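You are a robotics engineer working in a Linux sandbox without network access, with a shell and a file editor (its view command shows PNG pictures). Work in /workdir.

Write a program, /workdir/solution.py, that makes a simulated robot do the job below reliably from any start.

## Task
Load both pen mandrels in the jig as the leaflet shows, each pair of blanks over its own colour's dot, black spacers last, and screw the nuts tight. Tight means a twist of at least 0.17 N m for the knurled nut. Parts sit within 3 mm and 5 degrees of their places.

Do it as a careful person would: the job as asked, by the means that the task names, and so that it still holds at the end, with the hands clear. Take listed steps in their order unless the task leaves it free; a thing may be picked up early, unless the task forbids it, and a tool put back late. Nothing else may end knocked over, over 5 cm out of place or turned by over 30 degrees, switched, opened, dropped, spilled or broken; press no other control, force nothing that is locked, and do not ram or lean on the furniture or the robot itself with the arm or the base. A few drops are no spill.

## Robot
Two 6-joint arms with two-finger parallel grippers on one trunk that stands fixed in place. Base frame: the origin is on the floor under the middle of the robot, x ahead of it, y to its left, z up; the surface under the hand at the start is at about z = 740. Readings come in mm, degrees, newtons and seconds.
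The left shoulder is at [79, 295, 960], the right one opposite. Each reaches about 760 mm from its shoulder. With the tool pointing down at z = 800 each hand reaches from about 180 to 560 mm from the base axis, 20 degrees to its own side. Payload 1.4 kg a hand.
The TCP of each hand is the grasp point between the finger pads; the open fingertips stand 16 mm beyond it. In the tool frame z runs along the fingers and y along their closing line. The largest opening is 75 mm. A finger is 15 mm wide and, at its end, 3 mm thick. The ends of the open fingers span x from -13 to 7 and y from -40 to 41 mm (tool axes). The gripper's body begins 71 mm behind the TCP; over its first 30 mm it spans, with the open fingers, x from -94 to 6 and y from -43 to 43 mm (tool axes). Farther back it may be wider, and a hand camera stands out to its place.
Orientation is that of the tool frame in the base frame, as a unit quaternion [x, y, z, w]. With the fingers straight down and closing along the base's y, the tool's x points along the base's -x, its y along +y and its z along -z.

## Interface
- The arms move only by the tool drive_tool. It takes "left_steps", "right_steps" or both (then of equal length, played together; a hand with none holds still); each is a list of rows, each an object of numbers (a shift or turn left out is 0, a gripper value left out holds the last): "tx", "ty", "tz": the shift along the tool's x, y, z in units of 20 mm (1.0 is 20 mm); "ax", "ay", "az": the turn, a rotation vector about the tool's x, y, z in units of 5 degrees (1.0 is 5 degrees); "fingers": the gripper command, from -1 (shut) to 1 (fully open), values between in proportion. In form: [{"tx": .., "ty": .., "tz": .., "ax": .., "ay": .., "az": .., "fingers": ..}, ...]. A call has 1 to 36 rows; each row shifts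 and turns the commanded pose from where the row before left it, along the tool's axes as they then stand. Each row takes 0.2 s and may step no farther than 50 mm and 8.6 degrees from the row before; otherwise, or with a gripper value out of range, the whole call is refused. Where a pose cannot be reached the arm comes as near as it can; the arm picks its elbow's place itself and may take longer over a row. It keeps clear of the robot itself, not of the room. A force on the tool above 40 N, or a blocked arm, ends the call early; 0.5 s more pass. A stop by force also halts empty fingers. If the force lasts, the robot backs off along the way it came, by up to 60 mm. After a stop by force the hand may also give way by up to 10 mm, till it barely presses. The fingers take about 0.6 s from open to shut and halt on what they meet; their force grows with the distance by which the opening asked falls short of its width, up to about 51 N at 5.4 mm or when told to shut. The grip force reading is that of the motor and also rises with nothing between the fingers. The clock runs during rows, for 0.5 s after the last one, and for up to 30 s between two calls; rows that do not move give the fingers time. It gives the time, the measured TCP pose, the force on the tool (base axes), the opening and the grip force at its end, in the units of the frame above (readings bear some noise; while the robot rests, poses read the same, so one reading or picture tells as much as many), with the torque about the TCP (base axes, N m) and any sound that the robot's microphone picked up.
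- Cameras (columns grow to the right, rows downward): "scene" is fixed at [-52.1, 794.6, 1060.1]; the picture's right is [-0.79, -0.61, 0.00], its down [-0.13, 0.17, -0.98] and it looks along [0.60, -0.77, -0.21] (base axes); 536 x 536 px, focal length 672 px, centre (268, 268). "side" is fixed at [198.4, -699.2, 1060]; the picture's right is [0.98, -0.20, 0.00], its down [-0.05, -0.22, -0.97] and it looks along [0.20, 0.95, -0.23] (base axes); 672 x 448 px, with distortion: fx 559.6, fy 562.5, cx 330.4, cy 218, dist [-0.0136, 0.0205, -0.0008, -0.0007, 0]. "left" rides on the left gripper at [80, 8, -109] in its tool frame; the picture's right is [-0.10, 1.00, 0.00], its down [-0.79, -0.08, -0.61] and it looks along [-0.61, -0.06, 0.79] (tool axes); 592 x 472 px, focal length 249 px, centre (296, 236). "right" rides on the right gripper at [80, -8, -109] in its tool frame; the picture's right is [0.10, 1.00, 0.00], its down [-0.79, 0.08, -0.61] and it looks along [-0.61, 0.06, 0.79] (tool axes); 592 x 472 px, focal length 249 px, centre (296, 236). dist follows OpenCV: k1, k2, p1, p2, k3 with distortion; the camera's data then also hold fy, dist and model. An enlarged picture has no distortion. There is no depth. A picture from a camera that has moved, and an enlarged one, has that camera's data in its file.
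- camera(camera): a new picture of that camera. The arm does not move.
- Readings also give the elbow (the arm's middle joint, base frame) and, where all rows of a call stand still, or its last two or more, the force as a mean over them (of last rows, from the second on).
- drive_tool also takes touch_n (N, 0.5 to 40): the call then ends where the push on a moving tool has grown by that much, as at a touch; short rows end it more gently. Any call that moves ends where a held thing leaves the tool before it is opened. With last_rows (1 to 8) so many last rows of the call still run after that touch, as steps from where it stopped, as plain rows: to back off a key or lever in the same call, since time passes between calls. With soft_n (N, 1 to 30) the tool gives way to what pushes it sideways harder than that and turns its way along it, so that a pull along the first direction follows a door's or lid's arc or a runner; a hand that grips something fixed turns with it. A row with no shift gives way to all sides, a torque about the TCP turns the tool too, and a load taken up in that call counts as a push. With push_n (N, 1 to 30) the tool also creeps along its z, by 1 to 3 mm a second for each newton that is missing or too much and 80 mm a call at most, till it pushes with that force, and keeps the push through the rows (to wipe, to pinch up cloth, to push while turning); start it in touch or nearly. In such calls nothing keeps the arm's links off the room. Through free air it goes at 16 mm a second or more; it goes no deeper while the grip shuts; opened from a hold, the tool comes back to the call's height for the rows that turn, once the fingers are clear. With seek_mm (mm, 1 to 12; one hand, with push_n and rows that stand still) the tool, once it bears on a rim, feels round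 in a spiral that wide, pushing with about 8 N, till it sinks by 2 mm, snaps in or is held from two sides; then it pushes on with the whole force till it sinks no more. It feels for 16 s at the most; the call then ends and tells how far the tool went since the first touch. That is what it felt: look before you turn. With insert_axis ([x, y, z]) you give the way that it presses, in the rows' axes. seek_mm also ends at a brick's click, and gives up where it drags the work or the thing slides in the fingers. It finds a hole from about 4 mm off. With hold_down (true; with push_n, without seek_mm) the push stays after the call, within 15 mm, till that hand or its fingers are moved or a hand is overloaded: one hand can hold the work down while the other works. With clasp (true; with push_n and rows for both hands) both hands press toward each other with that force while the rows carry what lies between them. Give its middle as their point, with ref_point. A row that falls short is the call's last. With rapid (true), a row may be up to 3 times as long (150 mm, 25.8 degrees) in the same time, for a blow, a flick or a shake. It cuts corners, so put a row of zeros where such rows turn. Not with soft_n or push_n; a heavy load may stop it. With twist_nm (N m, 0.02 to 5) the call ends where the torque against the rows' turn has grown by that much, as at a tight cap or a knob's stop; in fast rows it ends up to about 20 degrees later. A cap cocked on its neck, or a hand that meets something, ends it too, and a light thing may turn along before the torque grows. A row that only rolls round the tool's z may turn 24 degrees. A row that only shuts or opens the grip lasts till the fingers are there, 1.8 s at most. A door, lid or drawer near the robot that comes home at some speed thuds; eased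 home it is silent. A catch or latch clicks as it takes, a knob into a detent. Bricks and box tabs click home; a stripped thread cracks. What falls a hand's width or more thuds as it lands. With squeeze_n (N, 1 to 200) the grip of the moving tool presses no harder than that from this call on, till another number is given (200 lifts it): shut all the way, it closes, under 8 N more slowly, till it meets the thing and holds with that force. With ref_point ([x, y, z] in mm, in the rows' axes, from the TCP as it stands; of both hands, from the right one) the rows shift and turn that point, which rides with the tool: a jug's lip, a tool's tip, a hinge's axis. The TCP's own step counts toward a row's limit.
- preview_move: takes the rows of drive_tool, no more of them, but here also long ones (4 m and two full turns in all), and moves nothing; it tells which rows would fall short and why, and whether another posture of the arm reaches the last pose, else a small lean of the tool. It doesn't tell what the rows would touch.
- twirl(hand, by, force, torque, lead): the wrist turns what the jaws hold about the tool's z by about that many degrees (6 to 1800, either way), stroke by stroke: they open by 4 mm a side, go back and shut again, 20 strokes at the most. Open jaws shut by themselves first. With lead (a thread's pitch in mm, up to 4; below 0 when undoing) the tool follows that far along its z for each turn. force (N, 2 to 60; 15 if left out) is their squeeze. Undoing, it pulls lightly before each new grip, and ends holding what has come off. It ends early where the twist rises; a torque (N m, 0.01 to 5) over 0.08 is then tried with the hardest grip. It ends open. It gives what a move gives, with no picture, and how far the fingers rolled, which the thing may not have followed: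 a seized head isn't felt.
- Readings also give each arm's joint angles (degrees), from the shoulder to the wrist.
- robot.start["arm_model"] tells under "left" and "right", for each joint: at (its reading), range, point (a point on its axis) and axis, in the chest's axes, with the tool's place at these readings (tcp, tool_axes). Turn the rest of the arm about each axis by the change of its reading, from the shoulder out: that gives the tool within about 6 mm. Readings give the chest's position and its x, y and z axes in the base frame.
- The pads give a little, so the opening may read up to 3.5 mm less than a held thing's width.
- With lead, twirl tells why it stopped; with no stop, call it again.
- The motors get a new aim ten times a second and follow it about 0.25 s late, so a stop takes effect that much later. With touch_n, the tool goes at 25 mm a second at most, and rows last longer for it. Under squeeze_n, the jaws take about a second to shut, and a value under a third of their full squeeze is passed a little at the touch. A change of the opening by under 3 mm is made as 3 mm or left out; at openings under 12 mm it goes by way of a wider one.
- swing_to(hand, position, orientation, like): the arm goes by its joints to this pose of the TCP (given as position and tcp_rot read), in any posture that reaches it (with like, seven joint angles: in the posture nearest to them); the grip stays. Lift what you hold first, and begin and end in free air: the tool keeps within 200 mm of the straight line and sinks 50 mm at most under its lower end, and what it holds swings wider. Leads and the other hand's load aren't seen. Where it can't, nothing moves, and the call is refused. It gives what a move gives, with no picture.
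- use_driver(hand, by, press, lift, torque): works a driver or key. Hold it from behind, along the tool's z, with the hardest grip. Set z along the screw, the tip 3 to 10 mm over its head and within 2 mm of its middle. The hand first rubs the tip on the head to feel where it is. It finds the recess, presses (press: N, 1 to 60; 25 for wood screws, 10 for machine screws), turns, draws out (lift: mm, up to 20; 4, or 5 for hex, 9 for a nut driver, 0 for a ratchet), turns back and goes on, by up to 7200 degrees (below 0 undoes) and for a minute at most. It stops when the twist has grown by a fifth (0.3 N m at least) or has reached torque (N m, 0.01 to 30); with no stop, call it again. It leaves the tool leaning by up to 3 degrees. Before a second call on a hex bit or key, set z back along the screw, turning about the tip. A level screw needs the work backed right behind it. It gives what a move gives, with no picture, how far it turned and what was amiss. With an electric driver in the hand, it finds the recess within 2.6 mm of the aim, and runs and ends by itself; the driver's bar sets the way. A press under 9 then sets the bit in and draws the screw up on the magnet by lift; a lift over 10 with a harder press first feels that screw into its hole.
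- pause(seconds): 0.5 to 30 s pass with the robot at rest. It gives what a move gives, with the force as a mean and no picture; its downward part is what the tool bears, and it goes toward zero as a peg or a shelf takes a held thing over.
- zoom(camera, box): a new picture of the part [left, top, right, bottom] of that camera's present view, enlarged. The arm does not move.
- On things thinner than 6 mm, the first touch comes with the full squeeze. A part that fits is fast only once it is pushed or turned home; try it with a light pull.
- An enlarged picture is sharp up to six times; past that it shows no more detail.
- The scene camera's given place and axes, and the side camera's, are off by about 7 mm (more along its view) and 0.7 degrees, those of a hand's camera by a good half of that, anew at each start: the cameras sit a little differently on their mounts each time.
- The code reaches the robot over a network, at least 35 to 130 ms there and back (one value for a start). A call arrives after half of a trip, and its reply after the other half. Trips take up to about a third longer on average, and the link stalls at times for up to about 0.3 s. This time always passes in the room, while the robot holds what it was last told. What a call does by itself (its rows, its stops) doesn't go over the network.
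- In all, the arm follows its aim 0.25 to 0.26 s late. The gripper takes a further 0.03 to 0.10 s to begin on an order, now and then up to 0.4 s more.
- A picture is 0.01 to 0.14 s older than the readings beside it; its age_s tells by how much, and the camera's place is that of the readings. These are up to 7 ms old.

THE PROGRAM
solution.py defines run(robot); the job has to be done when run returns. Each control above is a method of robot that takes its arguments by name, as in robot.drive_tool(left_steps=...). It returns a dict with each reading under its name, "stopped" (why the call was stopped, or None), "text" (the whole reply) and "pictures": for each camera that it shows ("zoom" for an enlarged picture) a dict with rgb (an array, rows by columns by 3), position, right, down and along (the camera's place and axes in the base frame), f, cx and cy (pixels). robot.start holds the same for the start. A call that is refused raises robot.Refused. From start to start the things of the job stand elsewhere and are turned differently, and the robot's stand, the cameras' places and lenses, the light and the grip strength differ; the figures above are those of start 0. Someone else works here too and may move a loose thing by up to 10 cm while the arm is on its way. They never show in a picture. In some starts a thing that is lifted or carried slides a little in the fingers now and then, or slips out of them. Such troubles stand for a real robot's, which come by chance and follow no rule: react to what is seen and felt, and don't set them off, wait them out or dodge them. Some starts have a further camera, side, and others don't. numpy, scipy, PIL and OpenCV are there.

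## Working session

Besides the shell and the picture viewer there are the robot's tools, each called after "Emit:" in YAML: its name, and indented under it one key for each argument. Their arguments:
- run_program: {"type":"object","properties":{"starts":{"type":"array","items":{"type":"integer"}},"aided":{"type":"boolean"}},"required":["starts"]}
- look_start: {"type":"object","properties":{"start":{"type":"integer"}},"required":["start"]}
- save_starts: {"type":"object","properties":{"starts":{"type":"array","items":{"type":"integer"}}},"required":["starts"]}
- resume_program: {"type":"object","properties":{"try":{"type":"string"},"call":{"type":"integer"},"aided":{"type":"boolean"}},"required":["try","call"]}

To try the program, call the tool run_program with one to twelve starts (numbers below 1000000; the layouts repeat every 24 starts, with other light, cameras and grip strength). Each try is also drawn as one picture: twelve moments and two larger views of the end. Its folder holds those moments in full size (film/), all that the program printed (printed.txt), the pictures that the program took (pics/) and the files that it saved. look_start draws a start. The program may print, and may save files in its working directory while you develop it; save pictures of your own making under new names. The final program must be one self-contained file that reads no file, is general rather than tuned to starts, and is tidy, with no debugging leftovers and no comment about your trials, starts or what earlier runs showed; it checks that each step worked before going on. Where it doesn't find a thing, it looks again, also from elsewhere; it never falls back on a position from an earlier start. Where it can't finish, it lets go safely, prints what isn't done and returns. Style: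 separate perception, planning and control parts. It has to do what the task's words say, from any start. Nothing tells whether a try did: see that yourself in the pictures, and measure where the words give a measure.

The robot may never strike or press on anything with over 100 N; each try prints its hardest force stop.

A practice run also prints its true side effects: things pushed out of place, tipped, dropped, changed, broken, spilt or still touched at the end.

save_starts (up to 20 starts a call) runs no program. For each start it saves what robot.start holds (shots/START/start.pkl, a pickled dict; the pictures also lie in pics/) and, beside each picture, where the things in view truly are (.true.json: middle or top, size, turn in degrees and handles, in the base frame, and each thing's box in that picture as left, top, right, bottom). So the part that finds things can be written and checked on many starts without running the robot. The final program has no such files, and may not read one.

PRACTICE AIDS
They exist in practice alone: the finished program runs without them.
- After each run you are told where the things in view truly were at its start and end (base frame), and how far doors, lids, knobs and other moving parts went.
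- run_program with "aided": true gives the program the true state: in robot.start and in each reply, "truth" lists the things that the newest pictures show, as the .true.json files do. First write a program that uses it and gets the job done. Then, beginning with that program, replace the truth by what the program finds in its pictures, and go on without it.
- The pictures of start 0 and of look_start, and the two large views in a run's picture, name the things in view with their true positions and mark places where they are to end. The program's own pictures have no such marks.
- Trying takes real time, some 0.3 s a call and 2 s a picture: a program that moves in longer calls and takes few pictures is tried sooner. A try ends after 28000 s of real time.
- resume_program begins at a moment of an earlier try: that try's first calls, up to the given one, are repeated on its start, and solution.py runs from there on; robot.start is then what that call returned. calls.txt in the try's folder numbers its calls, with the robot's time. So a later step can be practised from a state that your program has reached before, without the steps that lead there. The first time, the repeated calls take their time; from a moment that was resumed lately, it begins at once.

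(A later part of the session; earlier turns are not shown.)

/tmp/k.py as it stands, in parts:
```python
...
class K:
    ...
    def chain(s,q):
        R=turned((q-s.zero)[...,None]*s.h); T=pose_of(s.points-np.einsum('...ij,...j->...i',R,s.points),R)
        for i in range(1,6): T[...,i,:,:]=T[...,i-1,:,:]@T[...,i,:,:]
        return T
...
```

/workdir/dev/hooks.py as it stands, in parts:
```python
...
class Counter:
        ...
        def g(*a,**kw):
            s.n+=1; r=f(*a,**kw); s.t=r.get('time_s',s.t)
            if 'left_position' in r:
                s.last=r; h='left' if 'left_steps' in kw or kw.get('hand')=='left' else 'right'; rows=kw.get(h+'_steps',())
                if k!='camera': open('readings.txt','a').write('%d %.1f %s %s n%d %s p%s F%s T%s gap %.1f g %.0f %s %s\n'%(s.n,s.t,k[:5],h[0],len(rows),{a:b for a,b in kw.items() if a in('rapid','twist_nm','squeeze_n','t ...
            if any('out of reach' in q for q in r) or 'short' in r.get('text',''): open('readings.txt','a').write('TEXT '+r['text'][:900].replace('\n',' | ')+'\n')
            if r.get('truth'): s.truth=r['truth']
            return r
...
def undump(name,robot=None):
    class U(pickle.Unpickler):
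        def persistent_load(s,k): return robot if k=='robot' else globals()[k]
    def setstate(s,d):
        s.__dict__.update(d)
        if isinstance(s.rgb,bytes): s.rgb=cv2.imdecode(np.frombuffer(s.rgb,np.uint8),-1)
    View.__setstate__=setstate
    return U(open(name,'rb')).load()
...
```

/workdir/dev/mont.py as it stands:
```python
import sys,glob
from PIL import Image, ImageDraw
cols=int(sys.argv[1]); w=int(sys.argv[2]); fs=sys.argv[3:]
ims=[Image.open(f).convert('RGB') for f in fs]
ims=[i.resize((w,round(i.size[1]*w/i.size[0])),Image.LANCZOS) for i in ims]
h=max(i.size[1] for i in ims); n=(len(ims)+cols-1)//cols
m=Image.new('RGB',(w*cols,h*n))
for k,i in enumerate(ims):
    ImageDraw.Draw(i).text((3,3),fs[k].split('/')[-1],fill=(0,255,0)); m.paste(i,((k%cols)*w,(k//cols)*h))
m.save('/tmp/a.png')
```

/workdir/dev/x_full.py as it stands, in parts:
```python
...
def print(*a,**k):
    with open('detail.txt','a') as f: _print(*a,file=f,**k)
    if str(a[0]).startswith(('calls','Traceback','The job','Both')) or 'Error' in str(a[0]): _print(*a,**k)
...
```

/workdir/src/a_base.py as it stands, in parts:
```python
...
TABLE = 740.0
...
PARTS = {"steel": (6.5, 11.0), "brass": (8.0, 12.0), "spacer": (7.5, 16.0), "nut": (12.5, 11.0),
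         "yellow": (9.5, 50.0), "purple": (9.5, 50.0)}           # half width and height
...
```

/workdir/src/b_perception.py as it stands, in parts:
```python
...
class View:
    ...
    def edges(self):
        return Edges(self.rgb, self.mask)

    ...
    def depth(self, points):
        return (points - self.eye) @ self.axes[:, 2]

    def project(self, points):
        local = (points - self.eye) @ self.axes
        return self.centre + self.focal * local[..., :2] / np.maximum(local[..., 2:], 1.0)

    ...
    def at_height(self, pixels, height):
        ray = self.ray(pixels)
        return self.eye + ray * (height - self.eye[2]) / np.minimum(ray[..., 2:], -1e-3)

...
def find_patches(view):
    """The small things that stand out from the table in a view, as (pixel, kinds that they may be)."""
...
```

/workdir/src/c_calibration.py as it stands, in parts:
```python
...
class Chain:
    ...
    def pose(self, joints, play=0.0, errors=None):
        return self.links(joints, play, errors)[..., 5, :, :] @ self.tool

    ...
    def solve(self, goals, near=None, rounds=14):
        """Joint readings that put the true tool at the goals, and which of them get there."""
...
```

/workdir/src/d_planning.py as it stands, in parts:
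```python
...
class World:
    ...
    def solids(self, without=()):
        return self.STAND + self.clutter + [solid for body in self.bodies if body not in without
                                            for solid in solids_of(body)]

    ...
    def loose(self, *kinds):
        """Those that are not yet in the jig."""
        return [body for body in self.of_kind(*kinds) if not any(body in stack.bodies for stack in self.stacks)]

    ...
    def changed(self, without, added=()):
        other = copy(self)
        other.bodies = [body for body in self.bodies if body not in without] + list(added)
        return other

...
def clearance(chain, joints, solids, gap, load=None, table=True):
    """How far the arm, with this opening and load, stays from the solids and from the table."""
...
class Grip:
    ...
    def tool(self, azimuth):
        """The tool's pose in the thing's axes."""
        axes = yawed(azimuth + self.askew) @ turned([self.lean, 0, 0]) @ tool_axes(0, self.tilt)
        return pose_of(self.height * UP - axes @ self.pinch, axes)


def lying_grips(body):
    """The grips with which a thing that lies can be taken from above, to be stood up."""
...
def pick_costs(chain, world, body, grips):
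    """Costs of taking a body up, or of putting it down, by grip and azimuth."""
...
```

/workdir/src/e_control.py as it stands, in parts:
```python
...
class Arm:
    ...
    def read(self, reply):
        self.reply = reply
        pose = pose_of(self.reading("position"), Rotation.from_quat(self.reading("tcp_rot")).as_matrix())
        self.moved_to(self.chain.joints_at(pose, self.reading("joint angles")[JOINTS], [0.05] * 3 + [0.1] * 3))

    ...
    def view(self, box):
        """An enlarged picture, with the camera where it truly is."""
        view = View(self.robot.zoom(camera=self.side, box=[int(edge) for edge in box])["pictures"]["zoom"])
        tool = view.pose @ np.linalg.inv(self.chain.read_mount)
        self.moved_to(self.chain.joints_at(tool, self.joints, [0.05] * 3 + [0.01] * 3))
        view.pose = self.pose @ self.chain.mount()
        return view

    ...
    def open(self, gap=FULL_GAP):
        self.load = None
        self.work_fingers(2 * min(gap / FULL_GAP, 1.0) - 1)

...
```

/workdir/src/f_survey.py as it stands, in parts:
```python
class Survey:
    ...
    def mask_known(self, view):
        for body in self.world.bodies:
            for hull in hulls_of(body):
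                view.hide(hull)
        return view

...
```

View /tmp/a.png

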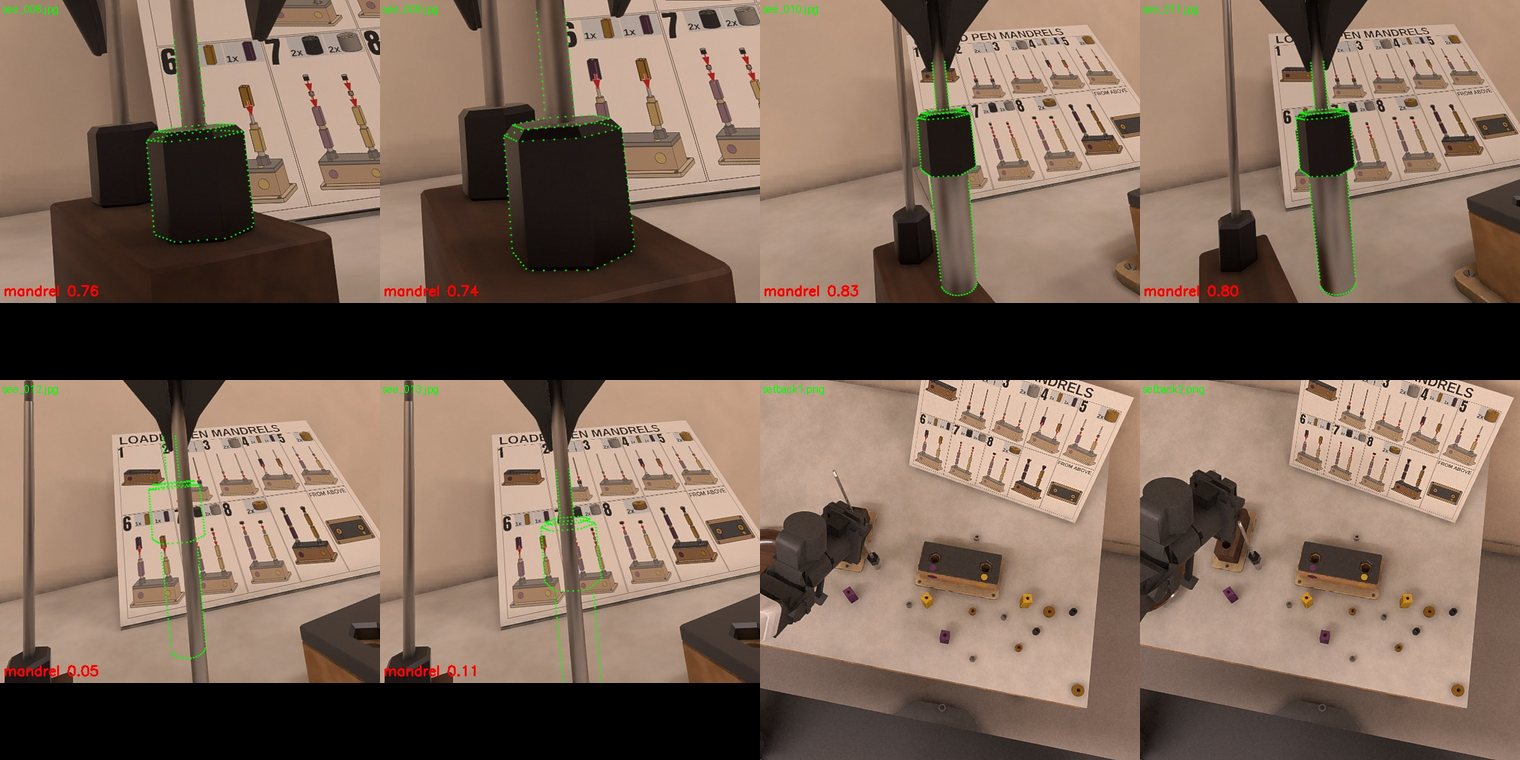

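```bash
cd /workdir && grep -n '^def \|^class ' src/b_perception.py && sed -n '/^def find_rods/,$p' src/b_perception.py | head -5; cat dev/lib.py dev/ev_stray.py | head -80
```

```text
6:def sample(image, pixels):
17:class Edges:
55:class View:
138:def arc(radius, height, count, middle=0.0, half=180.0, centre=(0.0, 0.0)):
145:def line(start, end, count):
151:def flanks(radius, low, high, eye, count):
159:def polygon(flat, sides, centre=(0.0, 0.0)):
165:def prism(corners, low, high, eye, count, upright, rounding=0.0):
181:def rims(profile, eye, count):
192:def outer_lines(profile, eye, count):
199:def outline(corners, eye, spacing):
209:def part_contour(kind, eye, detail):
239:def tip_contour(eye, detail, bare):
251:def raised_contour(eye, detail, kind, low):
256:def collar_contour(eye, detail, sunk=0.0):
265:def shank_contour(eye, detail):
271:def rod_contour(eye, detail, low):
276:def socket_contour(eye, detail):
286:def jig_contour(eye, detail):
299:def whole(body, eye, detail):
309:def contour(body, eye, detail=1):
316:def collar_of(mandrel, sunk=0.0):
320:def shank_of(mandrel):
326:def match(body, view, detail=1, least=0.6):
335:def fit(body, views, spread, reaches=(4, 3, 2, 2), detail=2):
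369:def slide(body, view, radius, scales=(1.0,), turns=((0, 0, 0),), detail=1):
388:def locate(body, view, radius, turning=(0, 0, 0), farther=0.03, tipping=0.0):
413:def find_collar(mandrel, pinch, hinge, view):
429:def shows_bare_rod(mandrel, pinch, view):
437:class Fix:
450:def combined(fixes, blur=0.8):
463:def tint(colour):
469:def table_colour(view):
478:def colour_of(body, view):
495:def kinds_for(light, yellow, purple):
507:def ring_kernel(radius):
516:def round_marks(view, height, cell=0.8, range_=520.0):
549:def settle(body, view, slack=0.1):
562:def find_parts(view, least=0.6):
595:def find_patches(view):
614:def resting_poses(kind):
624:def identify(kind, view, place):
644:def views_of(body, views):
649:def confirm(body, views, spread, reaches=(6, 4, 3, 2)):
658:def dots(view):
672:def find_jig(views):
689:def find_rods(views, count, cell=3.0):
708:def standing_mandrels(views):
714:def find_mandrels(views):
727:def find_clutter(views, explained, cell=4.0):
751:def find_fingertips(views, expected):
def find_rods(views, count, cell=3.0):
    """The likeliest places of upright mandrels, voted for by the upright edges in the views."""
    xs, ys = np.arange(*AREA[0], cell), np.arange(*AREA[1], cell)
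    grid = np.stack(np.meshgrid(xs, ys, [0.0], indexing="ij"), -1).reshape(-1, 3).astype(np.float32)
    votes, chances = np.zeros(len(grid)), np.zeros(len(grid))
import glob,pickle,json,sys,time,os
from PIL import Image
for p in sorted(glob.glob('/workdir/src/[a-z]_*.py')): exec(compile(open(p).read(),p,'exec'))
np.set_printoptions(precision=2,suppress=True,linewidth=200)
def start(i): return pickle.load(open('/workdir/shots/%d/start.pkl'%i,'rb'))
def kind_of(n): return next((k for k in PARTS if k in n),'mandrel')
def things(i):
    th={}
    for f in glob.glob('/workdir/shots/%d/pics/*.true.json'%i):
        for t in json.load(open(f))['things']: th[(t['name'],tuple(t['centre']))]=t
    return list(th.values())
def load(f):
    c=pickle.load(open(f+'.pkl','rb')); c['rgb']=np.array(Image.open(f+'.png')); return c
def draw(view,pts,col=(0,255,0),img=None,k=1):
    img=cv2.resize(view.rgb,None,fx=k,fy=k,interpolation=cv2.INTER_CUBIC) if img is None else img
    for u in (view.project(pts)+.5)*k-.5:
        if np.abs(u).max()<1e4: cv2.circle(img,tuple(np.round(u*8).astype(int)),6,col,-1,cv2.LINE_AA,3)
    return img
import sys
exec(open('/workdir/dev/lib.py').read()); _l=locate; exec(open('/workdir/dev/hooks.py').read()); locate=_l
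for d,r,lost in (('036_start14','review20',(391,61)),('036_start14','review17',(391,61)),('036_start7','review20',(250,-50))):
    S=undump('/workdir/runs/%s/%s.pkl'%(d,r)); J=undump('/workdir/runs/%s/job.pkl'%d); W=J.world
    known=[b for b in W.bodies if level_distance(b.at,np.r_[lost,0])>20]
    for s in S[:8]:
        v=s.view; t=time.time()
        for b in known:
            for h in hulls_of(b): v.hide(h)
        P=find_patches(v); out=[]
        for px,k in P:
            p=v.at_height(px,TABLE+8)
            if level_distance(p,v.eye)<520 and p[0]>150:
                out.append('%s %s d%.0f'%(p[:2].round(),k[0],distances(p[None],W.changed([b for b in W.bodies if b not in known]).solids())[0]))
        print(d,'%.1f'%(time.time()-t),len(P),out)
S=undump('/workdir/runs/036_start14/sees.pkl')
for _,k,body,f,v,a,kw in S:
    if body.kind=='steel' and a[0]==9:
        t=time.time(); g=identify('steel',v,body.middle); print(k,body.at[:2].round(),'old %.2f new %.2f'%(f.score,g.score),g.lying,g.middle.round(1),'%.0f'%wrap(g.yaw,180),'%.1f'%(time.time()-t))
```

```bash
cd /workdir && sed -n '55,136p;256,460p;505,726p' src/b_perception.py
```

```text
class View:
    """A picture with the pose of its camera; `mask` is set where the hand hides the scene."""

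    def __init__(self, picture):
        self.rgb = np.asarray(picture["rgb"])
        self.focal = picture["f"]
        self.centre = np.array([picture["cx"], picture["cy"]]) - 0.5
        self.pose = pose_of(picture["position"],
                            turned(turn_of(np.c_[picture["right"], picture["down"], picture["along"]])))
        self.mask = None

    eye = property(lambda self: self.pose[:3, 3])
    axes = property(lambda self: self.pose[:3, :3])
    size = property(lambda self: np.array(self.rgb.shape[1::-1]))

    @cached_property
    def edges(self):
        return Edges(self.rgb, self.mask)

    def forget(self):
        self.__dict__.pop("edges", None)

    def cut(self, points, border=25):
        """The part of the view round these points; None if few of them are in it."""
        shown = self.shows(points)
        if shown.mean() < 0.3:
            return None
        pixels = self.project(points[shown])
        low = np.maximum(pixels.min(0) - border, 0).astype(int)
        window = tuple(slice(low[k], int(pixels[:, k].max() + border)) for k in (1, 0))
        part = copy(self)
        part.forget()
        part.rgb, part.centre = self.rgb[window], self.centre - low
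        part.mask = None if self.mask is None else self.mask[window].copy()
        return part

    def reduced(self, share):
        """The same view with fewer pixels."""
        small, size = copy(self), np.round(self.size * share).astype(int)
        small.forget()
        small.rgb = cv2.resize(self.rgb, size, interpolation=cv2.INTER_AREA)
        small.mask = None if self.mask is None else cv2.resize(self.mask, size, interpolation=cv2.INTER_AREA)
        small.focal, small.centre = self.focal * size[0] / self.size[0], (self.centre + 0.5) * size / self.size - 0.5
        return small

    def hide(self, points):
        """Mask what lies behind the hull of these points."""
        if self.mask is None:
            self.mask = np.zeros(self.rgb.shape[:2], np.uint8)
        if self.depth(points).min() > 10:
            cv2.fillConvexPoly(self.mask, cv2.convexHull(self.project(points).astype(np.int32)), 255)

    def depth(self, points):
        return (points - self.eye) @ self.axes[:, 2]

    def project(self, points):
        local = (points - self.eye) @ self.axes
        return self.centre + self.focal * local[..., :2] / np.maximum(local[..., 2:], 1.0)

    def ray(self, pixels):
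        slope = (np.asarray(pixels, float) - self.centre) / self.focal
        return np.concatenate([slope, np.ones_like(slope[..., :1])], -1) @ self.axes.T

    def at_height(self, pixels, height):
        ray = self.ray(pixels)
        return self.eye + ray * (height - self.eye[2]) / np.minimum(ray[..., 2:], -1e-3)

    def open_at(self, pixels):
        inside = ((pixels > 2) & (pixels < self.size - 3)).all(-1)
        return inside if self.mask is None else inside & (sample(self.mask, pixels) == 0)

    def shows(self, points):
        return self.open_at(self.project(points)) & (self.depth(points) > 20)

    def trace(self, points, tangents):
        """Pixels and normals of a contour."""
        pixels = self.project(points)
        along = unit(self.project(points + 0.05 * tangents) - pixels)
        return pixels, np.stack([-along[..., 1], along[..., 0]], -1)


# ---- Contours: points with tangents in a thing's own axes, as seen from an eye ---------
def collar_contour(eye, detail, sunk=0.0):
    """A mandrel's hexagon, less what is sunk in a socket, with a piece of its rod."""
    corners, lines = polygon(COLLAR_FLAT, 6), flanks(ROD_RADIUS, COLLAR_TOP + 2, COLLAR_TOP + 24, eye, 5 * detail)
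    lines += [edge for edge in prism(corners, SHANK + 0.5 + sunk, COLLAR_TOP - 2, eye, 2 * detail, 6 * detail)
              if not sunk or edge[-1, 2] > SHANK + 1 + sunk]
    return lines + [edge for edge in prism(corners * 0.84, COLLAR_TOP - 0.1, COLLAR_TOP, eye, 2 * detail, 1)
                    if len(edge) > 1 and edge[0, 2] > COLLAR_TOP - 0.05]


def shank_contour(eye, detail):
    """A mandrel's hexagon and the taper under it."""
    return (collar_contour(eye, detail) + [arc(SHANK_END, 0.3, 6 * detail, bearing(eye), 80)]
            + outer_lines([(SHANK_END, 1), (SHANK_RADIUS - 0.1, SHANK - 5)], eye, 10 * detail))


def rod_contour(eye, detail, low):
    """A piece of a mandrel's bare rod, as long as its hexagon."""
    return flanks(ROD_RADIUS, low, low + COLLAR_TOP - SHANK, eye, 10 * detail)


def socket_contour(eye, detail):
    """The chamfered mouth of a socket, with its dot."""
    lines = [arc(DOT_RADIUS, 0, 10 * detail, centre=(-DOT_OFFSET, 0))]
    for flat, z in ((SOCKET_MOUTH, 0.0), (SOCKET_MOUTH - 2, -2.0)):
        corners = polygon(flat, 6)
        lines += [line([*a, z], [*b, z], 3 * detail) for a, b in zip(corners, np.roll(corners, -1, 0))
                  if z == 0 or unit(a + b) @ unit(eye[:2]) < -0.3]
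    return lines


def jig_contour(eye, detail):
    x, y = JIG_HALF
    z = JIG_HEIGHT - 0.8
    lines = [line([s * x, 4 - y, z], [s * x, y - 4, z], 12 * detail) for s in (-1, 1)]
    for side in (-1, 1):
        lines.append(line([4 - x, side * y, z], [x - 4, side * y, z], 6 * detail))
        lines.append(arc(DOT_RADIUS, JIG_HEIGHT, 12 * detail, centre=(-DOT_OFFSET, side * SOCKET_OFFSET)))
        corners = polygon(SOCKET_MOUTH, 6, np.array([0, side * SOCKET_OFFSET]))
        lines += [line([*a, JIG_HEIGHT], [*b, JIG_HEIGHT], 2 * detail)
                  for a, b in zip(corners, np.roll(corners, -1, 0))]
    return lines


def whole(body, eye, detail):
    if body.kind == "jig":
        return jig_contour(eye, detail)
    if body.kind == "socket":
        return socket_contour(eye, detail)
    if body.kind == "mandrel":
        return flanks(ROD_RADIUS, COLLAR_TOP + 3, MANDREL - THREAD, eye, 12 * detail)
    return part_contour(body.kind, eye, detail)


def contour(body, eye, detail=1):
    """Points and tangents, in the base frame, of the edges that a body shows to an eye."""
    eye = body.local(eye)
    lines = np.vstack(body.feature(eye, detail) if body.feature else whole(body, eye, detail))
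    return body.point(lines[:, :3]), lines[:, 3:] @ body.axes.T


def collar_of(mandrel, sunk=0.0):
    return replace(mandrel, feature=partial(collar_contour, sunk=sunk), pivot=60.0)


def shank_of(mandrel):
    return replace(mandrel, feature=shank_contour, pivot=45.0)


# ---- Matching contours with pictures ---------------------------------------------------

def match(body, view, detail=1, least=0.6):
    """How well the picture shows the body's contour; None if too little of it is in view."""
    points, tangents = contour(body, view.eye, detail)
    shown = view.shows(points)
    if shown.mean() < least:
        return None
    return float(view.edges.agreement(*view.trace(points, tangents))[shown].mean())


def fit(body, views, spread, reaches=(4, 3, 2, 2), detail=2):
    """Move a body so that its contour lies on the edges in the views.

    spread tells how far the pose may be off: three shifts and three turns about its middle.
    """
    spread = np.maximum(np.array(spread, float), 1e-4)
    moved = np.zeros(6)
    for reach in reaches:
        slopes, gaps, weights = [np.zeros((0, 6))], [[]], [[]]
        for view in views:
            points, tangents = contour(body, view.eye, detail)
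            shown = view.shows(points)
            if shown.sum() < 6:
                continue
            points = points[shown]
            pixels, normals = view.trace(points, tangents[shown])
            gap, weight = view.edges.nearest(pixels, normals, reach)
            local = (points - view.eye) @ view.axes
            inward = -(normals * local[:, :2]).sum(1) / local[:, 2]
            shift = (np.c_[normals, inward] * view.focal / local[:, 2:]) @ view.axes.T
            slopes.append(np.c_[shift, np.radians(np.cross(points - body.middle, shift))])
            gaps.append(gap)
            weights.append(weight)
        slope, gap, weight = np.vstack(slopes), np.concatenate(gaps), np.concatenate(weights)
        step = np.zeros(6)
        for scale in (reach, reach / 2, reach / 3, reach / 3):
            trust = 0.3 * weight / (1 + ((gap - slope @ step) / scale) ** 2)
            step = np.linalg.solve((slope.T * trust) @ slope + np.diag(spread ** -2.0),
                                   (slope.T * trust) @ gap - moved / spread ** 2)
        moved += step
        body = body.moved(step[:3], step[3:])
    return body


def slide(body, view, radius, scales=(1.0,), turns=((0, 0, 0),), detail=1):
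    """Search radius pixels round the body's place in one view; scales move it along the line of sight."""
    steps = np.arange(-int(radius), int(radius) + 1)
    shifts = np.stack(np.meshgrid(steps, steps), -1).reshape(-1, 2).astype(np.float32)
    middle = view.project(body.middle)
    best = replace(body, score=-1.0)
    for turn in turns:
        trial = body.moved(0.0, turn)
        pixels, normals = view.trace(*contour(trial, view.eye, detail))
        for scale in scales:
            tried = (middle + (pixels - middle) * scale).astype(np.float32) + shifts[:, None]
            scores = view.edges.agreement(tried, normals.astype(np.float32)).mean(1)
            k = scores.argmax()
            if scores[k] > best.score:
                place = view.eye + view.ray(middle + shifts[k]) * view.depth(body.middle) / scale
                best = replace(trial.moved(place - body.middle), score=float(scores[k]))
    return best


def locate(body, view, radius, turning=(0, 0, 0), farther=0.03, tipping=0.0):
    """Find a body in a close view: within radius mm, a turn either way and a share of its distance."""
    depth, turning = view.depth(body.middle), np.array(turning, float)
    turns = np.outer(evenly(np.linalg.norm(turning), 3.0), unit(turning))
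    thread = body.kind == "mandrel" and (body.pivot or 0) > MANDREL - THREAD
    coarse = view.reduced(min(1.0, (6.0 if thread else 2.5) * depth / view.focal))
    rough = slide(body, coarse, radius * coarse.focal / depth, 1 + evenly(farther, 0.015 if thread else 0.03), turns, 2)
    spread = [3, 3, 3, *np.maximum(np.abs(turning) / 2, [tipping, tipping, 0])]
    first = fit(rough, [coarse], spread, (2, 2), 2)
    ray = (first.middle - view.eye) / view.depth(first.middle)
    starts = [first] + [first.moved(view.eye + ray * (depth + change) - first.middle) for change in (-2.5, 0, 2.5)]
    sides, rise = ((-0.4, 0.4), PITCH) if thread else ((0.0,), 0.5)
    best = replace(first, score=-1.0)
    for _ in range(4):                                   # a fit may lock onto a chamfer, or a thread's wrong turn
        found = [fit(start, [view], spread, (3, 2, 2) if thread else (4, 3, 2, 2), 3) for start in starts]
        for trial in found:
            trial.score = match(trial, view, 3, 0.5) or 0.0
        before, best = best.score, max(found + [best], key=lambda trial: trial.score)
        if best.score < before + 0.015:
            break
        starts = [best.moved(view.axes @ [side, up * rise, 0] + ray * change) for side, up, change
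                  in product(sides, (-1, 0, 1), (-2.2, 2.2) if thread else (-2.5, 0, 2.5))]
    return best


def find_collar(mandrel, pinch, hinge, view):
    """A held mandrel that may have slid through the pinch, and swung about the hinge through it."""
    coarse, tried = view.reduced(min(1.0, 2.5 * view.depth(pinch) / view.focal)), []

    def merit(trial):
        return trial.score - 0.012 * np.linalg.norm(turn_of(trial.axes @ mandrel.axes.T))

    for held_at, swing in product(range(85, 170, 4), evenly(24, 6)):
        axes = turned(swing * hinge) @ mandrel.axes
        trial = replace(mandrel, at=pinch - held_at * axes[:, 2], axes=axes)
        if view.shows(trial.point([0, 0, SHANK])):
            tried.append(replace(slide(collar_of(trial), coarse, 6), feature=mandrel.feature))
    found = [locate(trial, view, 1.5, farther=0.0, tipping=2.0) for trial in sorted(tried, key=merit)[-3:]]
    return max(found, key=merit, default=replace(mandrel, score=0.0))


def shows_bare_rod(mandrel, pinch, view):
    """Whether the view shows nothing but rod far under the pinch."""
    low = mandrel.local(pinch)[2] - 76
    rod = replace(mandrel, feature=partial(rod_contour, low=low), pivot=low + 13)
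    return slide(rod, view.reduced(min(1.0, 2.5 * view.depth(pinch) / view.focal)), 14, 1 + evenly(0.24, 0.06)).score > 0.75


@dataclass
class Fix:
    """A body as one look found it; its place is less sure along the line of sight than across it."""
    body: Body
    sight: np.ndarray
    along: float = 1.0
    view: View = None

    def weight(self, blur):
        """blur is how far the hand's readings may have strayed since the look."""
        across, along = 0.12 ** 2 + blur ** 2, self.along ** 2 + blur ** 2
        return np.eye(3) / across + np.outer(self.sight, self.sight) * (1 / along - 1 / across)


def combined(fixes, blur=0.8):
    """The body of the last fix, moved to the place that fits them all."""
    weights = np.array([fix.weight(blur * (fix is not fixes[-1])) for fix in fixes])
    places = np.array([fix.body.middle for fix in fixes])
    trust = np.ones(len(fixes))
    for _ in range(4):
        place = np.linalg.solve(np.einsum("n,nij->ij", trust, weights), np.einsum("n,nij,nj->i", trust, weights, places))
        trust = 1 / (1 + np.einsum("ni,nij,nj->n", places - place, weights, places - place) / 5)
    return fixes[-1].body.moved(place - places[-1])


# ---- Finding the loose parts -----------------------------------------------------------

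def ring_kernel(radius):
    """Weights that sum up the edge directions round a circle."""
    half = int(radius + 2)
    x, y = np.meshgrid(*[np.arange(-half, half + 1.0)] * 2)
    band = np.maximum(0, 1 - np.abs(np.hypot(x, y) - radius) / 1.2)
    angle = 2 * np.arctan2(y, x)
    return [(band * wave(angle) / band.sum()).astype(np.float32) for wave in (np.cos, np.sin)]


def round_marks(view, height, cell=0.8, range_=520.0):
    """Pixels where a bore or a small round face may lie on a level plane."""
    border = np.stack(np.meshgrid(*[np.linspace(0, n, 24) for n in view.size]), -1).reshape(-1, 2)
    ground = view.at_height(border, height)
    ground = ground[level_distance(ground, view.eye) < range_]
    if len(ground) < 20:
        return np.zeros((0, 2))
    xs, ys = (np.arange(ground[:, k].min() - 10, ground[:, k].max() + 10, cell) for k in (0, 1))
    corner = np.array([xs[0], ys[0], height]) - view.eye
    lens = np.array([[view.focal, 0, view.centre[0]], [0, view.focal, view.centre[1]], [0, 0, 1]])
    warp = lens @ view.axes.T @ np.c_[[cell, 0, 0], [0, cell, 0], corner]
    plan = cv2.warpPerspective(cv2.GaussianBlur(view.rgb, (0, 0), 0.6), warp, (len(xs), len(ys)),
                               flags=cv2.INTER_LINEAR | cv2.WARP_INVERSE_MAP,
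                               borderMode=cv2.BORDER_REPLICATE)
    colour = np.log(plan.astype(np.float32) + 20)
    across, down = (cv2.Sobel(colour, -1, *order, scale=1 / 8) for order in ((1, 0), (0, 1)))
    add = np.ones((1, 3), np.float32)
    xx, yy, xy = (cv2.transform(p, add) for p in (across * across, down * down, across * down))
    total = xx + yy + view.edges.noise * 1.5
    cos, sin = (xx - yy) / total, 2 * xy / total

    def rings(*radii):
        return np.max([cv2.filter2D(cos, -1, a) + cv2.filter2D(sin, -1, b)
                       for a, b in (ring_kernel(r / cell) for r in radii)], 0)

    bore, rim = rings(3.4, 4.4), rings(6.3, 7.5)
    merit = np.maximum(np.maximum(bore, rim), 0.65 * (bore + rim))
    rows, columns = np.nonzero((merit > 0.5) & (merit == cv2.dilate(merit, np.ones((11, 11)))))
    order = np.argsort(-merit[rows, columns])[:70]
    places = np.c_[xs[columns], ys[rows], np.full(len(rows), height)][order]
    return view.project(places[view.shows(places) & (level_distance(places, view.eye) < range_)])


def settle(body, view, slack=0.1):
    """Fit a part in one view, letting its distance vary by the share slack, and rate it."""
    distance = np.linalg.norm(body.middle - view.eye)
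    spread = [slack * distance] * 3 + [0, 0, 20 if body.kind in BLANKS else 0]
    detail = 1 if view.focal / distance < 3 else 2
    body = fit(body, [view], spread, (3, 2, 2), detail)
    body.score = match(body, view, 1, 0.75) or 0.0
    *colour, bare = colour_of(body, view)
    if body.kind not in kinds_for(*colour) or bare < 0.3:
        body.score = 0.0
    return body


def find_parts(view, least=0.6):
    """The parts that stand on the table in this view."""
    table, found = table_colour(view), []
    for pixel in round_marks(view, TABLE + 12):
        face = view.project(view.at_height(pixel, TABLE + 12) + arc(5.8, 0, 12)[:, :3])
        light, yellow, purple = tint(np.median(sample(view.edges.colour, face), 0) - table)
        kinds = kinds_for(light, yellow, purple)
        if kinds == ("steel",):
            kinds += ("spacer",)
        if light > 0.1:                                  # a face that mirrors a lamp
            kinds = ("steel", "brass", "nut")
        tried = []
        for kind in kinds:
            height = PARTS[kind][1]
            body = Body(kind, view.at_height(pixel, TABLE + height) - height * UP)
            body = slide(body, view, 3, (0.92, 1.0, 1.08), np.outer(range(0, 90 if kind in BLANKS else 1, 10), UP))
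            if body.score > least - 0.25:
                tried.append(settle(body, view))
        found += sorted(tried, key=lambda b: -b.score)[:1]
    kept = []
    for body in sorted(found, key=lambda b: -b.score):
        pixel = view.project(body.middle)
        place = view.at_height(pixel, TABLE + body.height / 2)
        scale = view.depth(place) / view.depth(body.middle)
        body.at = place - UP * body.height / 2
        if body.score > least and 0.8 < scale < 1.25 and all(
                level_distance(body.at, other.at) > 12 for other in kept):
            kept.append(body)
    return kept


# ---- Finding a thing that has gone astray -----------------------------------------------

def find_patches(view):
    """The small things that stand out from the table in a view, as (pixel, kinds that they may be)."""
    ground = np.log(cv2.medianBlur(view.rgb, 81) + np.float32(20))
    contrast = np.abs(view.edges.colour - ground).max(-1) * (view.mask == 0)
    sharp = (view.edges.tensor[..., :2].sum(-1) > 4 * view.edges.noise) & (view.mask == 0)
    count, labels = cv2.connectedComponents(cv2.morphologyEx((contrast > 0.14).astype(np.uint8), cv2.MORPH_CLOSE, np.ones((5, 5))))
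    table, patches = table_colour(view), []
    for label in np.flatnonzero(np.bincount(labels[sharp], minlength=count)[1:] > 25) + 1:
        rows, columns = np.nonzero(labels == label)
        pixel = np.average(np.c_[columns, rows], 0, contrast[rows, columns] ** 2)
        area = len(rows) * (view.depth(view.at_height(pixel, TABLE)) / view.focal) ** 2
        light, yellow, purple = tint(sample(ground, pixel) - table)
        if 40 < area < 4000 and light > -0.6 and abs(yellow) < 0.2 and abs(purple) < 0.1:
            colours = (view.edges.colour - ground)[rows, columns]
            own = kinds_for(*tint(np.median(colours[contrast[rows, columns] >= np.median(contrast[rows, columns])], 0)))
            patches.append((pixel, own if set(own) - {"steel", "spacer"} else ("steel", "spacer", "mandrel")))
    return patches


def resting_poses(kind):
    """The ways in which a thing can rest at the origin of the table; one that lies has its y downward."""
    if kind == "mandrel":
        body, rest, angles = replace(shank_of(Body(kind, np.zeros(3))), pivot=59.0), COLLAR_FLAT, np.arange(0.0, 360, 8)
    else:
        body, rest, angles = Body(kind, np.zeros(3)), PARTS[kind][0], np.arange(0.0, 180, 10)
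    lying = [body.moved(rest * UP - body.middle, turn_of(yawed(angle) @ turned([-90, 0, 0]))) for angle in angles]
    return lying + [body.moved(0.0, angle * UP) for angle in range(0, 90 if kind in BLANKS else kind in PARTS, 10)]


def identify(kind, view, place):
    """The likeliest pose of a thing of this kind that rests on the table, and is seen toward place."""
    fineness, radius = (1.0, 42) if kind == "mandrel" else (2.0, 20)
    coarse, pixel, tried = view.reduced(min(1.0, fineness * view.depth(place) / view.focal)), view.project(place), []
    for body in resting_poses(kind):
        body = body.moved(view.at_height(pixel, TABLE + body.middle[2]) - body.middle)
        tried.append((slide(body, coarse, radius, detail=int(fineness)), body.middle[2]))
    found = []
    for rough, height in sorted(tried, key=lambda pair: -pair[0].score)[:4]:
        body = locate(rough, view, 2, 6 * UP * (rough.lying or kind in BLANKS))
        rests = view.at_height(view.project(body.middle), height)
        found.append(body.moved(rests - body.middle))
        found[-1].score *= abs(view.depth(rests) / view.depth(body.middle) - 1) < 0.12
    best = max(found, key=lambda body: body.score)
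    best.score *= kind == "mandrel" or kind in kinds_for(*colour_of(best, view)[:3])
    return best


# ---- Finding the jig and the mandrels --------------------------------------------------

def views_of(body, views):
    cuts = [view.cut(contour(body, view.eye)[0]) for view in views]
    return [cut for cut in cuts if cut is not None]


def confirm(body, views, spread, reaches=(6, 4, 3, 2)):
    """Fit a body to all views that show it, and rate it by the better half of them."""
    cuts = views_of(body, views)
    body = fit(body, cuts, spread, reaches)
    scores = sorted(match(body, cut, 1, 0.3) or 0.0 for cut in cuts)
    body.score = float(np.mean(scores[len(scores) // 2:])) if scores else 0.0
    return body


def dots(view):
    """Places on the level of the jig's plate where the view shows a yellow or a purple dot."""
    _, yellow, purple = tint(view.edges.colour - table_colour(view))
    places = []
    for blobs in ((yellow > 0.75) & (purple < -0.2), (purple > 0.25) & (yellow < 0.1)):
        _, _, stats, pixels = cv2.connectedComponentsWithStats(blobs.astype(np.uint8))
        corners = view.at_height(pixels[1:, None] + [[0, 0], [1, 0], [0, 1]], TABLE + JIG_HEIGHT)
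        cell = np.abs(np.cross(corners[:, 1] - corners[:, 0], corners[:, 2] - corners[:, 0])[:, 2])
        share = stats[1:, cv2.CC_STAT_AREA] * cell / (np.pi * DOT_RADIUS ** 2)
        places.append(corners[(share > 0.5) & (share < 1.7), 0])
    view.forget()
    return places


def find_jig(views):
    """The jig, with its y toward the purple dot; None if it is not seen."""
    tried = []
    for view in views:
        for yellow, purple in product(*dots(view)):
            if abs(level_distance(yellow, purple) - 2 * SOCKET_OFFSET) < 8:
                for side in (1, -1):
                    axes = yawed(bearing(purple - yellow) - 90 * side)
                    at = (yellow + purple) / 2 + axes @ [DOT_OFFSET, 0, -JIG_HEIGHT]
                    jig = fit(Body("jig", at, axes), [view], [4, 4, 4, 0, 0, 3], (6, 4, 3, 2))
                    jig.score, jig.colours = match(jig, view, 1, 0.5) or 0.0, ("yellow", "purple")[::side]
                    tried.append(jig)
        view.forget()
    best = max(tried, key=lambda jig: jig.score, default=None)
    return confirm(best, views, [4, 4, 3, 0, 0, 3]) if best and best.score > 0.5 else None


def find_rods(views, count, cell=3.0):
    """The likeliest places of upright mandrels, voted for by the upright edges in the views."""
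    xs, ys = np.arange(*AREA[0], cell), np.arange(*AREA[1], cell)
    grid = np.stack(np.meshgrid(xs, ys, [0.0], indexing="ij"), -1).reshape(-1, 3).astype(np.float32)
    votes, chances = np.zeros(len(grid)), np.zeros(len(grid))
    for view in views:
        blurred = cv2.GaussianBlur(view.edges.direction, (0, 0), 2.5)
        near = np.nonzero(view.shows(grid + (TABLE + 110) * UP))[0]
        for height in np.arange(90, 200, 12):
            pixels, normals = view.trace(grid[near] + (TABLE + height) * UP, UP)
            shown, (x, y), seen = view.open_at(pixels), normals.T, sample(blurred, pixels)
            votes[near] += shown * np.clip(seen[:, 0] * (x * x - y * y) + 2 * seen[:, 1] * x * y, 0, 0.5)
            chances[near] += shown
        view.forget()
    merit = (votes / (chances + 8)).reshape(len(xs), len(ys))
    peaks = np.flatnonzero(merit == cv2.dilate(merit, np.ones((13, 13))))
    return grid[peaks[np.argsort(-merit.ravel()[peaks])[:count]]]


def standing_mandrels(views):
    rods = [confirm(Body("mandrel", place + (TABLE + RACK_SEAT) * UP), views, [3, 3, 0, 0, 0, 0])
            for place in find_rods(views, 6)]
    return [rod for rod in rods if rod.score > 0.4]


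def find_mandrels(views):
    """The two mandrels and their rack; None if they are not seen."""
    pairs = [(a, b) for a, b in combinations(standing_mandrels(views), 2)
             if abs(level_distance(a.at, b.at) - RACK_PITCH) < 7]
    if not pairs:
        return None
    a, b = max(pairs, key=lambda pair: pair[0].score + pair[1].score)
    axes = yawed(bearing(b.at - a.at))
    return replace(a, axes=axes), replace(b, axes=axes), Body("rack", (a.at + b.at) / 2 - RACK_SEAT * UP, axes)


# ---- Other things on the table ---------------------------------------------------------
```

```bash
cd /workdir && cat > dev/ld.py <<'E'
exec(open('/workdir/dev/lib.py').read()); _l=locate; exec(open('/workdir/dev/hooks.py').read()); locate=_l
def job(d): return undump('/workdir/runs/%s/job.pkl'%d)
E
cat > /tmp/t.py <<'E'
exec(open('/workdir/dev/ld.py').read())
J=job('038_start2'); W=J.world
S=undump('/workdir/runs/038_start2/review7.pkl')
print([(b.kind,b.at.round()) for b in W.bodies], W.clutter[0][0][:3,3] if W.clutter else None,[ (c[0][:2,3].round(),round(c[2])) for c in W.clutter])
p=np.array([250-18,27,750.]); ims=[]
for k,s in enumerate(S):
    v=J.survey.mask_known(s.view); u=v.project(p)
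    if v.depth(p)>0 and ((u>0)&(u<v.size)).all():
        print(k,u.round(),v.eye.round(),[(v.at_height(px,TABLE+8).round(),kk) for px,kk in find_patches(v) if np.linalg.norm(px-u)<80])
        ims.append(v.rgb)
cv2.imwrite('/tmp/a.png',cv2.resize(np.vstack(ims[:3]),None,fx=.6,fy=.6)[...,::-1]) if ims else print('none')
print([s.view.eye.round()[:2].tolist() for s in S])
J=job('038_start1'); W=J.world
for m in W.loose('mandrel'):
    print(m.at.round(),m.axes.round(2))
    for a in J.arms:
        c=pick_costs(a.chain,W,m,lying_grips(m)); c2=pick_costs(a.chain,W.changed(W.loose(*PARTS)),m,lying_grips(m)); print(a.side,c.min(1),c2.min(1))
        P=m.pose@np.array([g.tool(90) for g in lying_grips(m)]); j,r=a.chain.solve(P); print(r,j.round(),clearance(a.chain,j,W.solids([m]),18,table=False),clearance(a.chain,j,[],18,table=False))
E
python3 /tmp/t.py
```

```text
[('jig', array([422.,  -3., 740.])), ('rack', array([454., 251., 740.])), ('brass', array([534.,  91., 740.])), ('brass', array([ 411., -143.,  740.])), ('purple', array([352., 161., 740.])), ('nut', array([ 540., -232.,  740.])), ('purple', array([288.,   0., 740.])), ('spacer', array([ 332., -216.,  740.])), ('nut', array([ 289., -174.,  740.])), ('spacer', array([ 226., -206.,  740.])), ('steel', array([579., -14., 740.])), ('yellow', array([277., 161., 740.])), ('mandrel', array([423., -57., 750.])), ('mandrel', array([422.,  50., 750.])), ('steel', array([354., -32., 746.])), ('steel', array([423., -57., 824.])), ('steel', array([422.,  50., 824.]))] [350.  424.  777.5] [(array([350., 424.]), 98), (array([330., 440.]), 86), (array([ 458., -624.]), 80), (array([ 442., -612.]), 76), (array([ 478., -628.]), 76), (array([ 502., -636.]), 66), (array([ 414., -604.]), 63), (array([290., 444.]), 61), (array([342., 480.]),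 59), (array([ 390., -608.]), 54), (array([406., 448.]), 52), (array([ 374., -616.]), 50), (array([ 430., -572.]), 50), (array([ 354., -616.]), 48)]
0 [335. 156.] [ 168.  215. 1135.] []
2 [710. 166.] [ 131.   45. 1133.] []
7 [920.  74.] [ 339. -131. 1126.] []
9 [174. 390.] [ 176.  451. 1159.] [(array([235.,  29., 748.]), ('brass', 'nut', 'yellow'))]
10 [642. 126.] [ 150.   49. 1134.] []
22 [763. 145.] [ 170. -131. 1146.] []
[[168.0, 215.0], [374.0, 111.0], [131.0, 45.0], [299.0, 364.0], [285.0, -288.0], [365.0, -325.0], [139.0, -510.0], [339.0, -131.0], [269.0, 341.0], [176.0, 451.0], [150.0, 49.0], [390.0, 338.0], [373.0, -458.0], [328.0, -330.0], [466.0, -269.0], [346.0, -386.0], [364.0, 397.0], [161.0, 493.0], [403.0, 357.0], [498.0, 202.0], [329.0, -416.0], [341.0, -460.0], [170.0, -131.0], [121.0, -528.0]]
[503. 186. 751.] [[ 0.19 -0.   -0.98]
 [ 0.98 -0.    0.19]
 [-0.   -1.    0.  ]]
left [inf inf inf] [inf inf inf]
[False False False] [[  21.   29.  154.  -30.   95. -114.]
 [  21.   25.  149.  -16.   93. -114.]
 [  20.   24.  143.   -1.   92. -114.]] [-7.54 -7.33 -9.54] [21.99 36.07 52.  ]
right [inf inf inf] [inf inf inf]
[False False False] [[  68.   99.   24.   84.  118. -103.]
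 [  66.   99.   24.   84.  112. -104.]
 [  65.  100.   24.   84.  105. -106.]] [-91.07 -90.54 -91.96] [-91.07 -90.54 -91.96]
[460. 161. 751.] [[-0.94  0.   -0.34]
 [ 0.34 -0.   -0.94]
 [-0.   -1.    0.  ]]
left [inf inf inf] [inf inf inf]
[ True  True  True] [[ 46.  67.  60.  66. 114. -62.]
 [ 44.  63.  66.  61. 109. -65.]
 [ 42.  59.  72.  56. 103. -68.]] [-15.82 -18.29 -17.24] [33.55 45.09 57.88]
right [inf inf inf] [inf inf inf]
[False False False] [[ 38.  47. 106.   1.  76. 114.]
 [ 39.  47. 100.  12.  79. 114.]
 [ 41.  49.  92.  24.  83. 114.]] [-12.37 -13.03 -11.18] [24.24 37.69 52.75]
```

```bash
cd /workdir && python3 dev/mont.py 2 700 runs/038_start1/end.png runs/038_start2/end.png && cp /tmp/a.png /tmp/b.png
```

```text
(no output)
```

View /tmp/b.png

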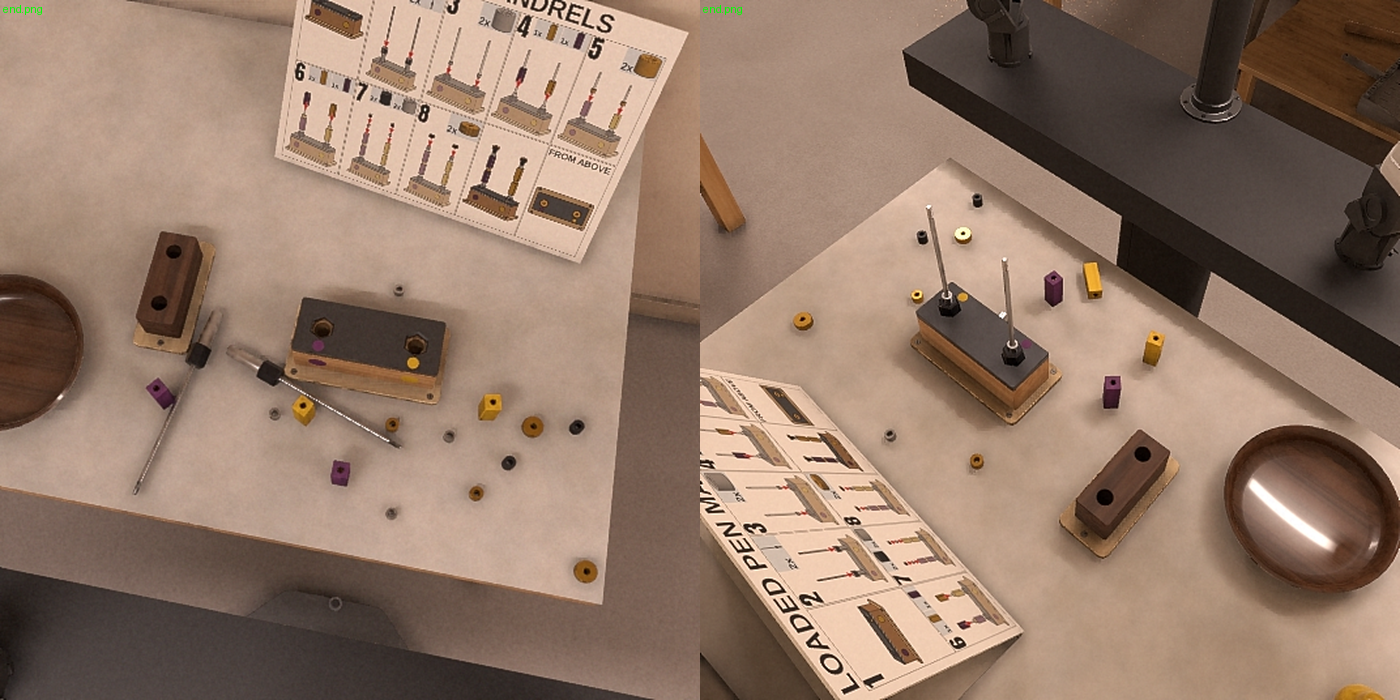

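```bash
cd /workdir && cat > /tmp/t.py <<'E'
exec(open('/workdir/dev/ld.py').read())
J=job('038_start2'); W=J.world
S=undump('/workdir/runs/038_start2/review7.pkl')
p=np.array([250-18,27,750.]); ims=[]
for k in (0,2,7,9,10,22):
    v=J.survey.mask_known(S[k].view); u=v.project(p).astype(int)
    ground = np.log(cv2.medianBlur(v.rgb, 81) + np.float32(20)); c=np.abs(v.edges.colour - ground).max(-1) * (v.mask == 0)
    pad=lambda a:cv2.copyMakeBorder(a,120,120,120,120,0)[u[1]:u[1]+240,u[0]:u[0]+240]
    ims.append(np.vstack([pad(v.rgb),pad(np.dstack([(c>.14)*255,(v.mask>0)*120,c*0]).astype(np.uint8))]))
cv2.imwrite('/tmp/a.png',np.hstack(ims)[...,::-1])
E
python3 /tmp/t.py; sed -n 14,53p src/b_perception.py; sed -n 461,504p src/b_perception.py; sed -n 727,750p src/b_perception.py
```

```text
    return values.reshape(len(padded), -1)[:count].reshape(pixels.shape[:-1] + image.shape[2:])


class Edges:
    """Strength and direction of the colour edges in an image."""

    def __init__(self, rgb, mask):
        self.colour = cv2.GaussianBlur(np.log(rgb.astype(np.float32) + 20), (0, 0), 1.0)
        across = cv2.Sobel(self.colour, -1, 1, 0, scale=1 / 8)
        down = cv2.Sobel(self.colour, -1, 0, 1, scale=1 / 8)
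        add = np.ones((1, 3), np.float32)
        xx, yy, xy = (cv2.transform(p, add) for p in (across * across, down * down, across * down))
        self.tensor = np.dstack([xx, yy, xy])
        self.noise = float(max(6 * np.median((xx + yy)[::5, ::5]), 2e-4))
        self.direction = np.dstack([xx - yy, 2 * xy]) / (xx + yy + self.noise)[..., None]
        if mask is not None:
            self.direction[mask > 0] = 0

    def agreement(self, pixels, normals):
        """Near 1 where an edge runs across the normal, near 0 on plain or jumbled ground."""
        seen, x, y = sample(self.direction, pixels), normals[..., 0], normals[..., 1]
        return seen[..., 0] * (x * x - y * y) + seen[..., 1] * 2 * x * y

    def nearest(self, pixels, normals, reach):
        """How far along each normal the next edge lies, and how clear it is."""
        steps = np.arange(-reach, reach + 0.01, 0.5)
        tensor = sample(self.tensor, pixels[:, None] + normals[:, None] * steps[:, None])
        x, y = normals[:, :1], normals[:, 1:]
        slope = np.sqrt(np.maximum(0, tensor[..., 0] * x * x + tensor[..., 1] * y * y
                                   + 2 * tensor[..., 2] * x * y))
        peaks = np.zeros_like(slope)
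        inner = slope[:, 1:-1]
        peaks[:, 1:-1] = inner * ((inner >= slope[:, :-2]) & (inner > slope[:, 2:]))
        merit = peaks / (peaks + 2 * self.noise ** 0.5) * np.exp(-0.85 * (steps / reach) ** 2)
        best, rows = np.clip(merit.argmax(1), 1, len(steps) - 2), np.arange(len(pixels))
        a, b, c = (slope[rows, best + k] for k in (-1, 0, 1))
        between = np.clip(0.5 * (a - c) / np.minimum(a - 2 * b + c, -1e-9), -1, 1)
        power = peaks[rows, best] ** 2
        return steps[best] + 0.5 * between, power / (power + self.noise)

# ---- Colours ---------------------------------------------------------------------------

def tint(colour):
    """Brightness, yellowness and purpleness of a colour given as logarithms over the table's."""
    red, green, blue = np.moveaxis(colour, -1, 0)
    return (red + green + blue) / 3, (red + green) / 2 - blue, (red + blue) / 2 - green


def table_colour(view):
    """The commonest pale, plain colour in the view."""
    colour = view.edges.colour[::6, ::6].reshape(-1, 3)
    light, yellow, purple = tint(colour)
    plain = np.linalg.norm(view.edges.direction[::6, ::6], axis=-1).ravel() < 0.3
    pale = plain & (light > np.percentile(light, 90) - 0.45) & (yellow < 0.4) & (np.abs(purple) < 0.15)
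    return np.median(colour[pale] if pale.sum() > 20 else colour, 0)


def colour_of(body, view):
    """The tint of a part against the table round it."""
    radius, height = PARTS[body.kind]
    toward = bearing(body.local(view.eye))
    inside = np.vstack([arc((radius + BORE_MOUTH) / 2, height, 10)]
                       + [arc(radius * 0.9, height * z, 5, toward, 55) for z in (0.3, 0.5, 0.7)])
    pixels = view.project(body.point(inside[:, :3]))
    shown = view.open_at(pixels)
    own = np.median(sample(view.edges.colour, pixels[shown] if shown.any() else pixels), 0)
    table = table_colour(view)
    rim = view.project(body.at + np.vstack([arc(radius + gap, 0, 16)[:, :3] for gap in (5, 11)]))
    around = sample(view.edges.colour, rim)
    light, yellow, purple = tint(around - table)
    bare = (light > -0.6) & (np.abs(yellow) < 0.17) & (np.abs(purple) < 0.08)
    return (*tint(own - (np.median(around[bare], 0) if bare.sum() > 5 else table)), bare.mean())


def kinds_for(light, yellow, purple):
    if yellow > 0.38 and purple < 0.05:
        return ("brass", "nut", "yellow")
    if purple > 0.17 and yellow < 0.2:
        return ("purple",)
    if abs(purple) < 0.14 and -0.25 < yellow < 0.33:
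        return ("spacer",) if light < -0.8 else ("steel",)
    return ()


def find_clutter(views, explained, cell=4.0):
    """Circles (place, radius) over the large patches that no view shows as bare table."""
    xs, ys = np.arange(AREA[0][0] + 60, AREA[0][1], cell), np.arange(*AREA[1], cell)
    cells = np.stack(np.meshgrid(xs, ys, TABLE, indexing="ij"), -1)[:, :, 0]
    seen, bare = np.zeros(cells.shape[:2], bool), explained(cells)
    for view in views:
        pixels = view.project(cells)
        shown = (view.shows(cells) & (pixels[..., 1] < 0.8 * view.size[1])
                 & (level_distance(cells, view.eye) < 2.5 * (view.eye[2] - TABLE)))
        light, yellow, purple = tint(sample(view.edges.colour, pixels) - table_colour(view))
        seen |= shown
        bare |= shown & (light > -0.55) & (np.abs(yellow) < 0.17) & (np.abs(purple) < 0.08)
        view.forget()
    covered = cv2.medianBlur((seen & ~bare).astype(np.uint8), 5)
    depth, circles = cv2.distanceTransform(np.pad(covered, 1), cv2.DIST_L2, 5)[1:-1, 1:-1] * cell, []
    while depth.max() > 18 and len(circles) < 14:
        index = np.unravel_index(depth.argmax(), depth.shape)
        circles.append((cells[index], depth[index]))
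        depth[level_distance(cells, cells[index]) + depth < depth[index] + 14] = 0
    return circles


# ---- The hand's own fingertips ---------------------------------------------------------
```

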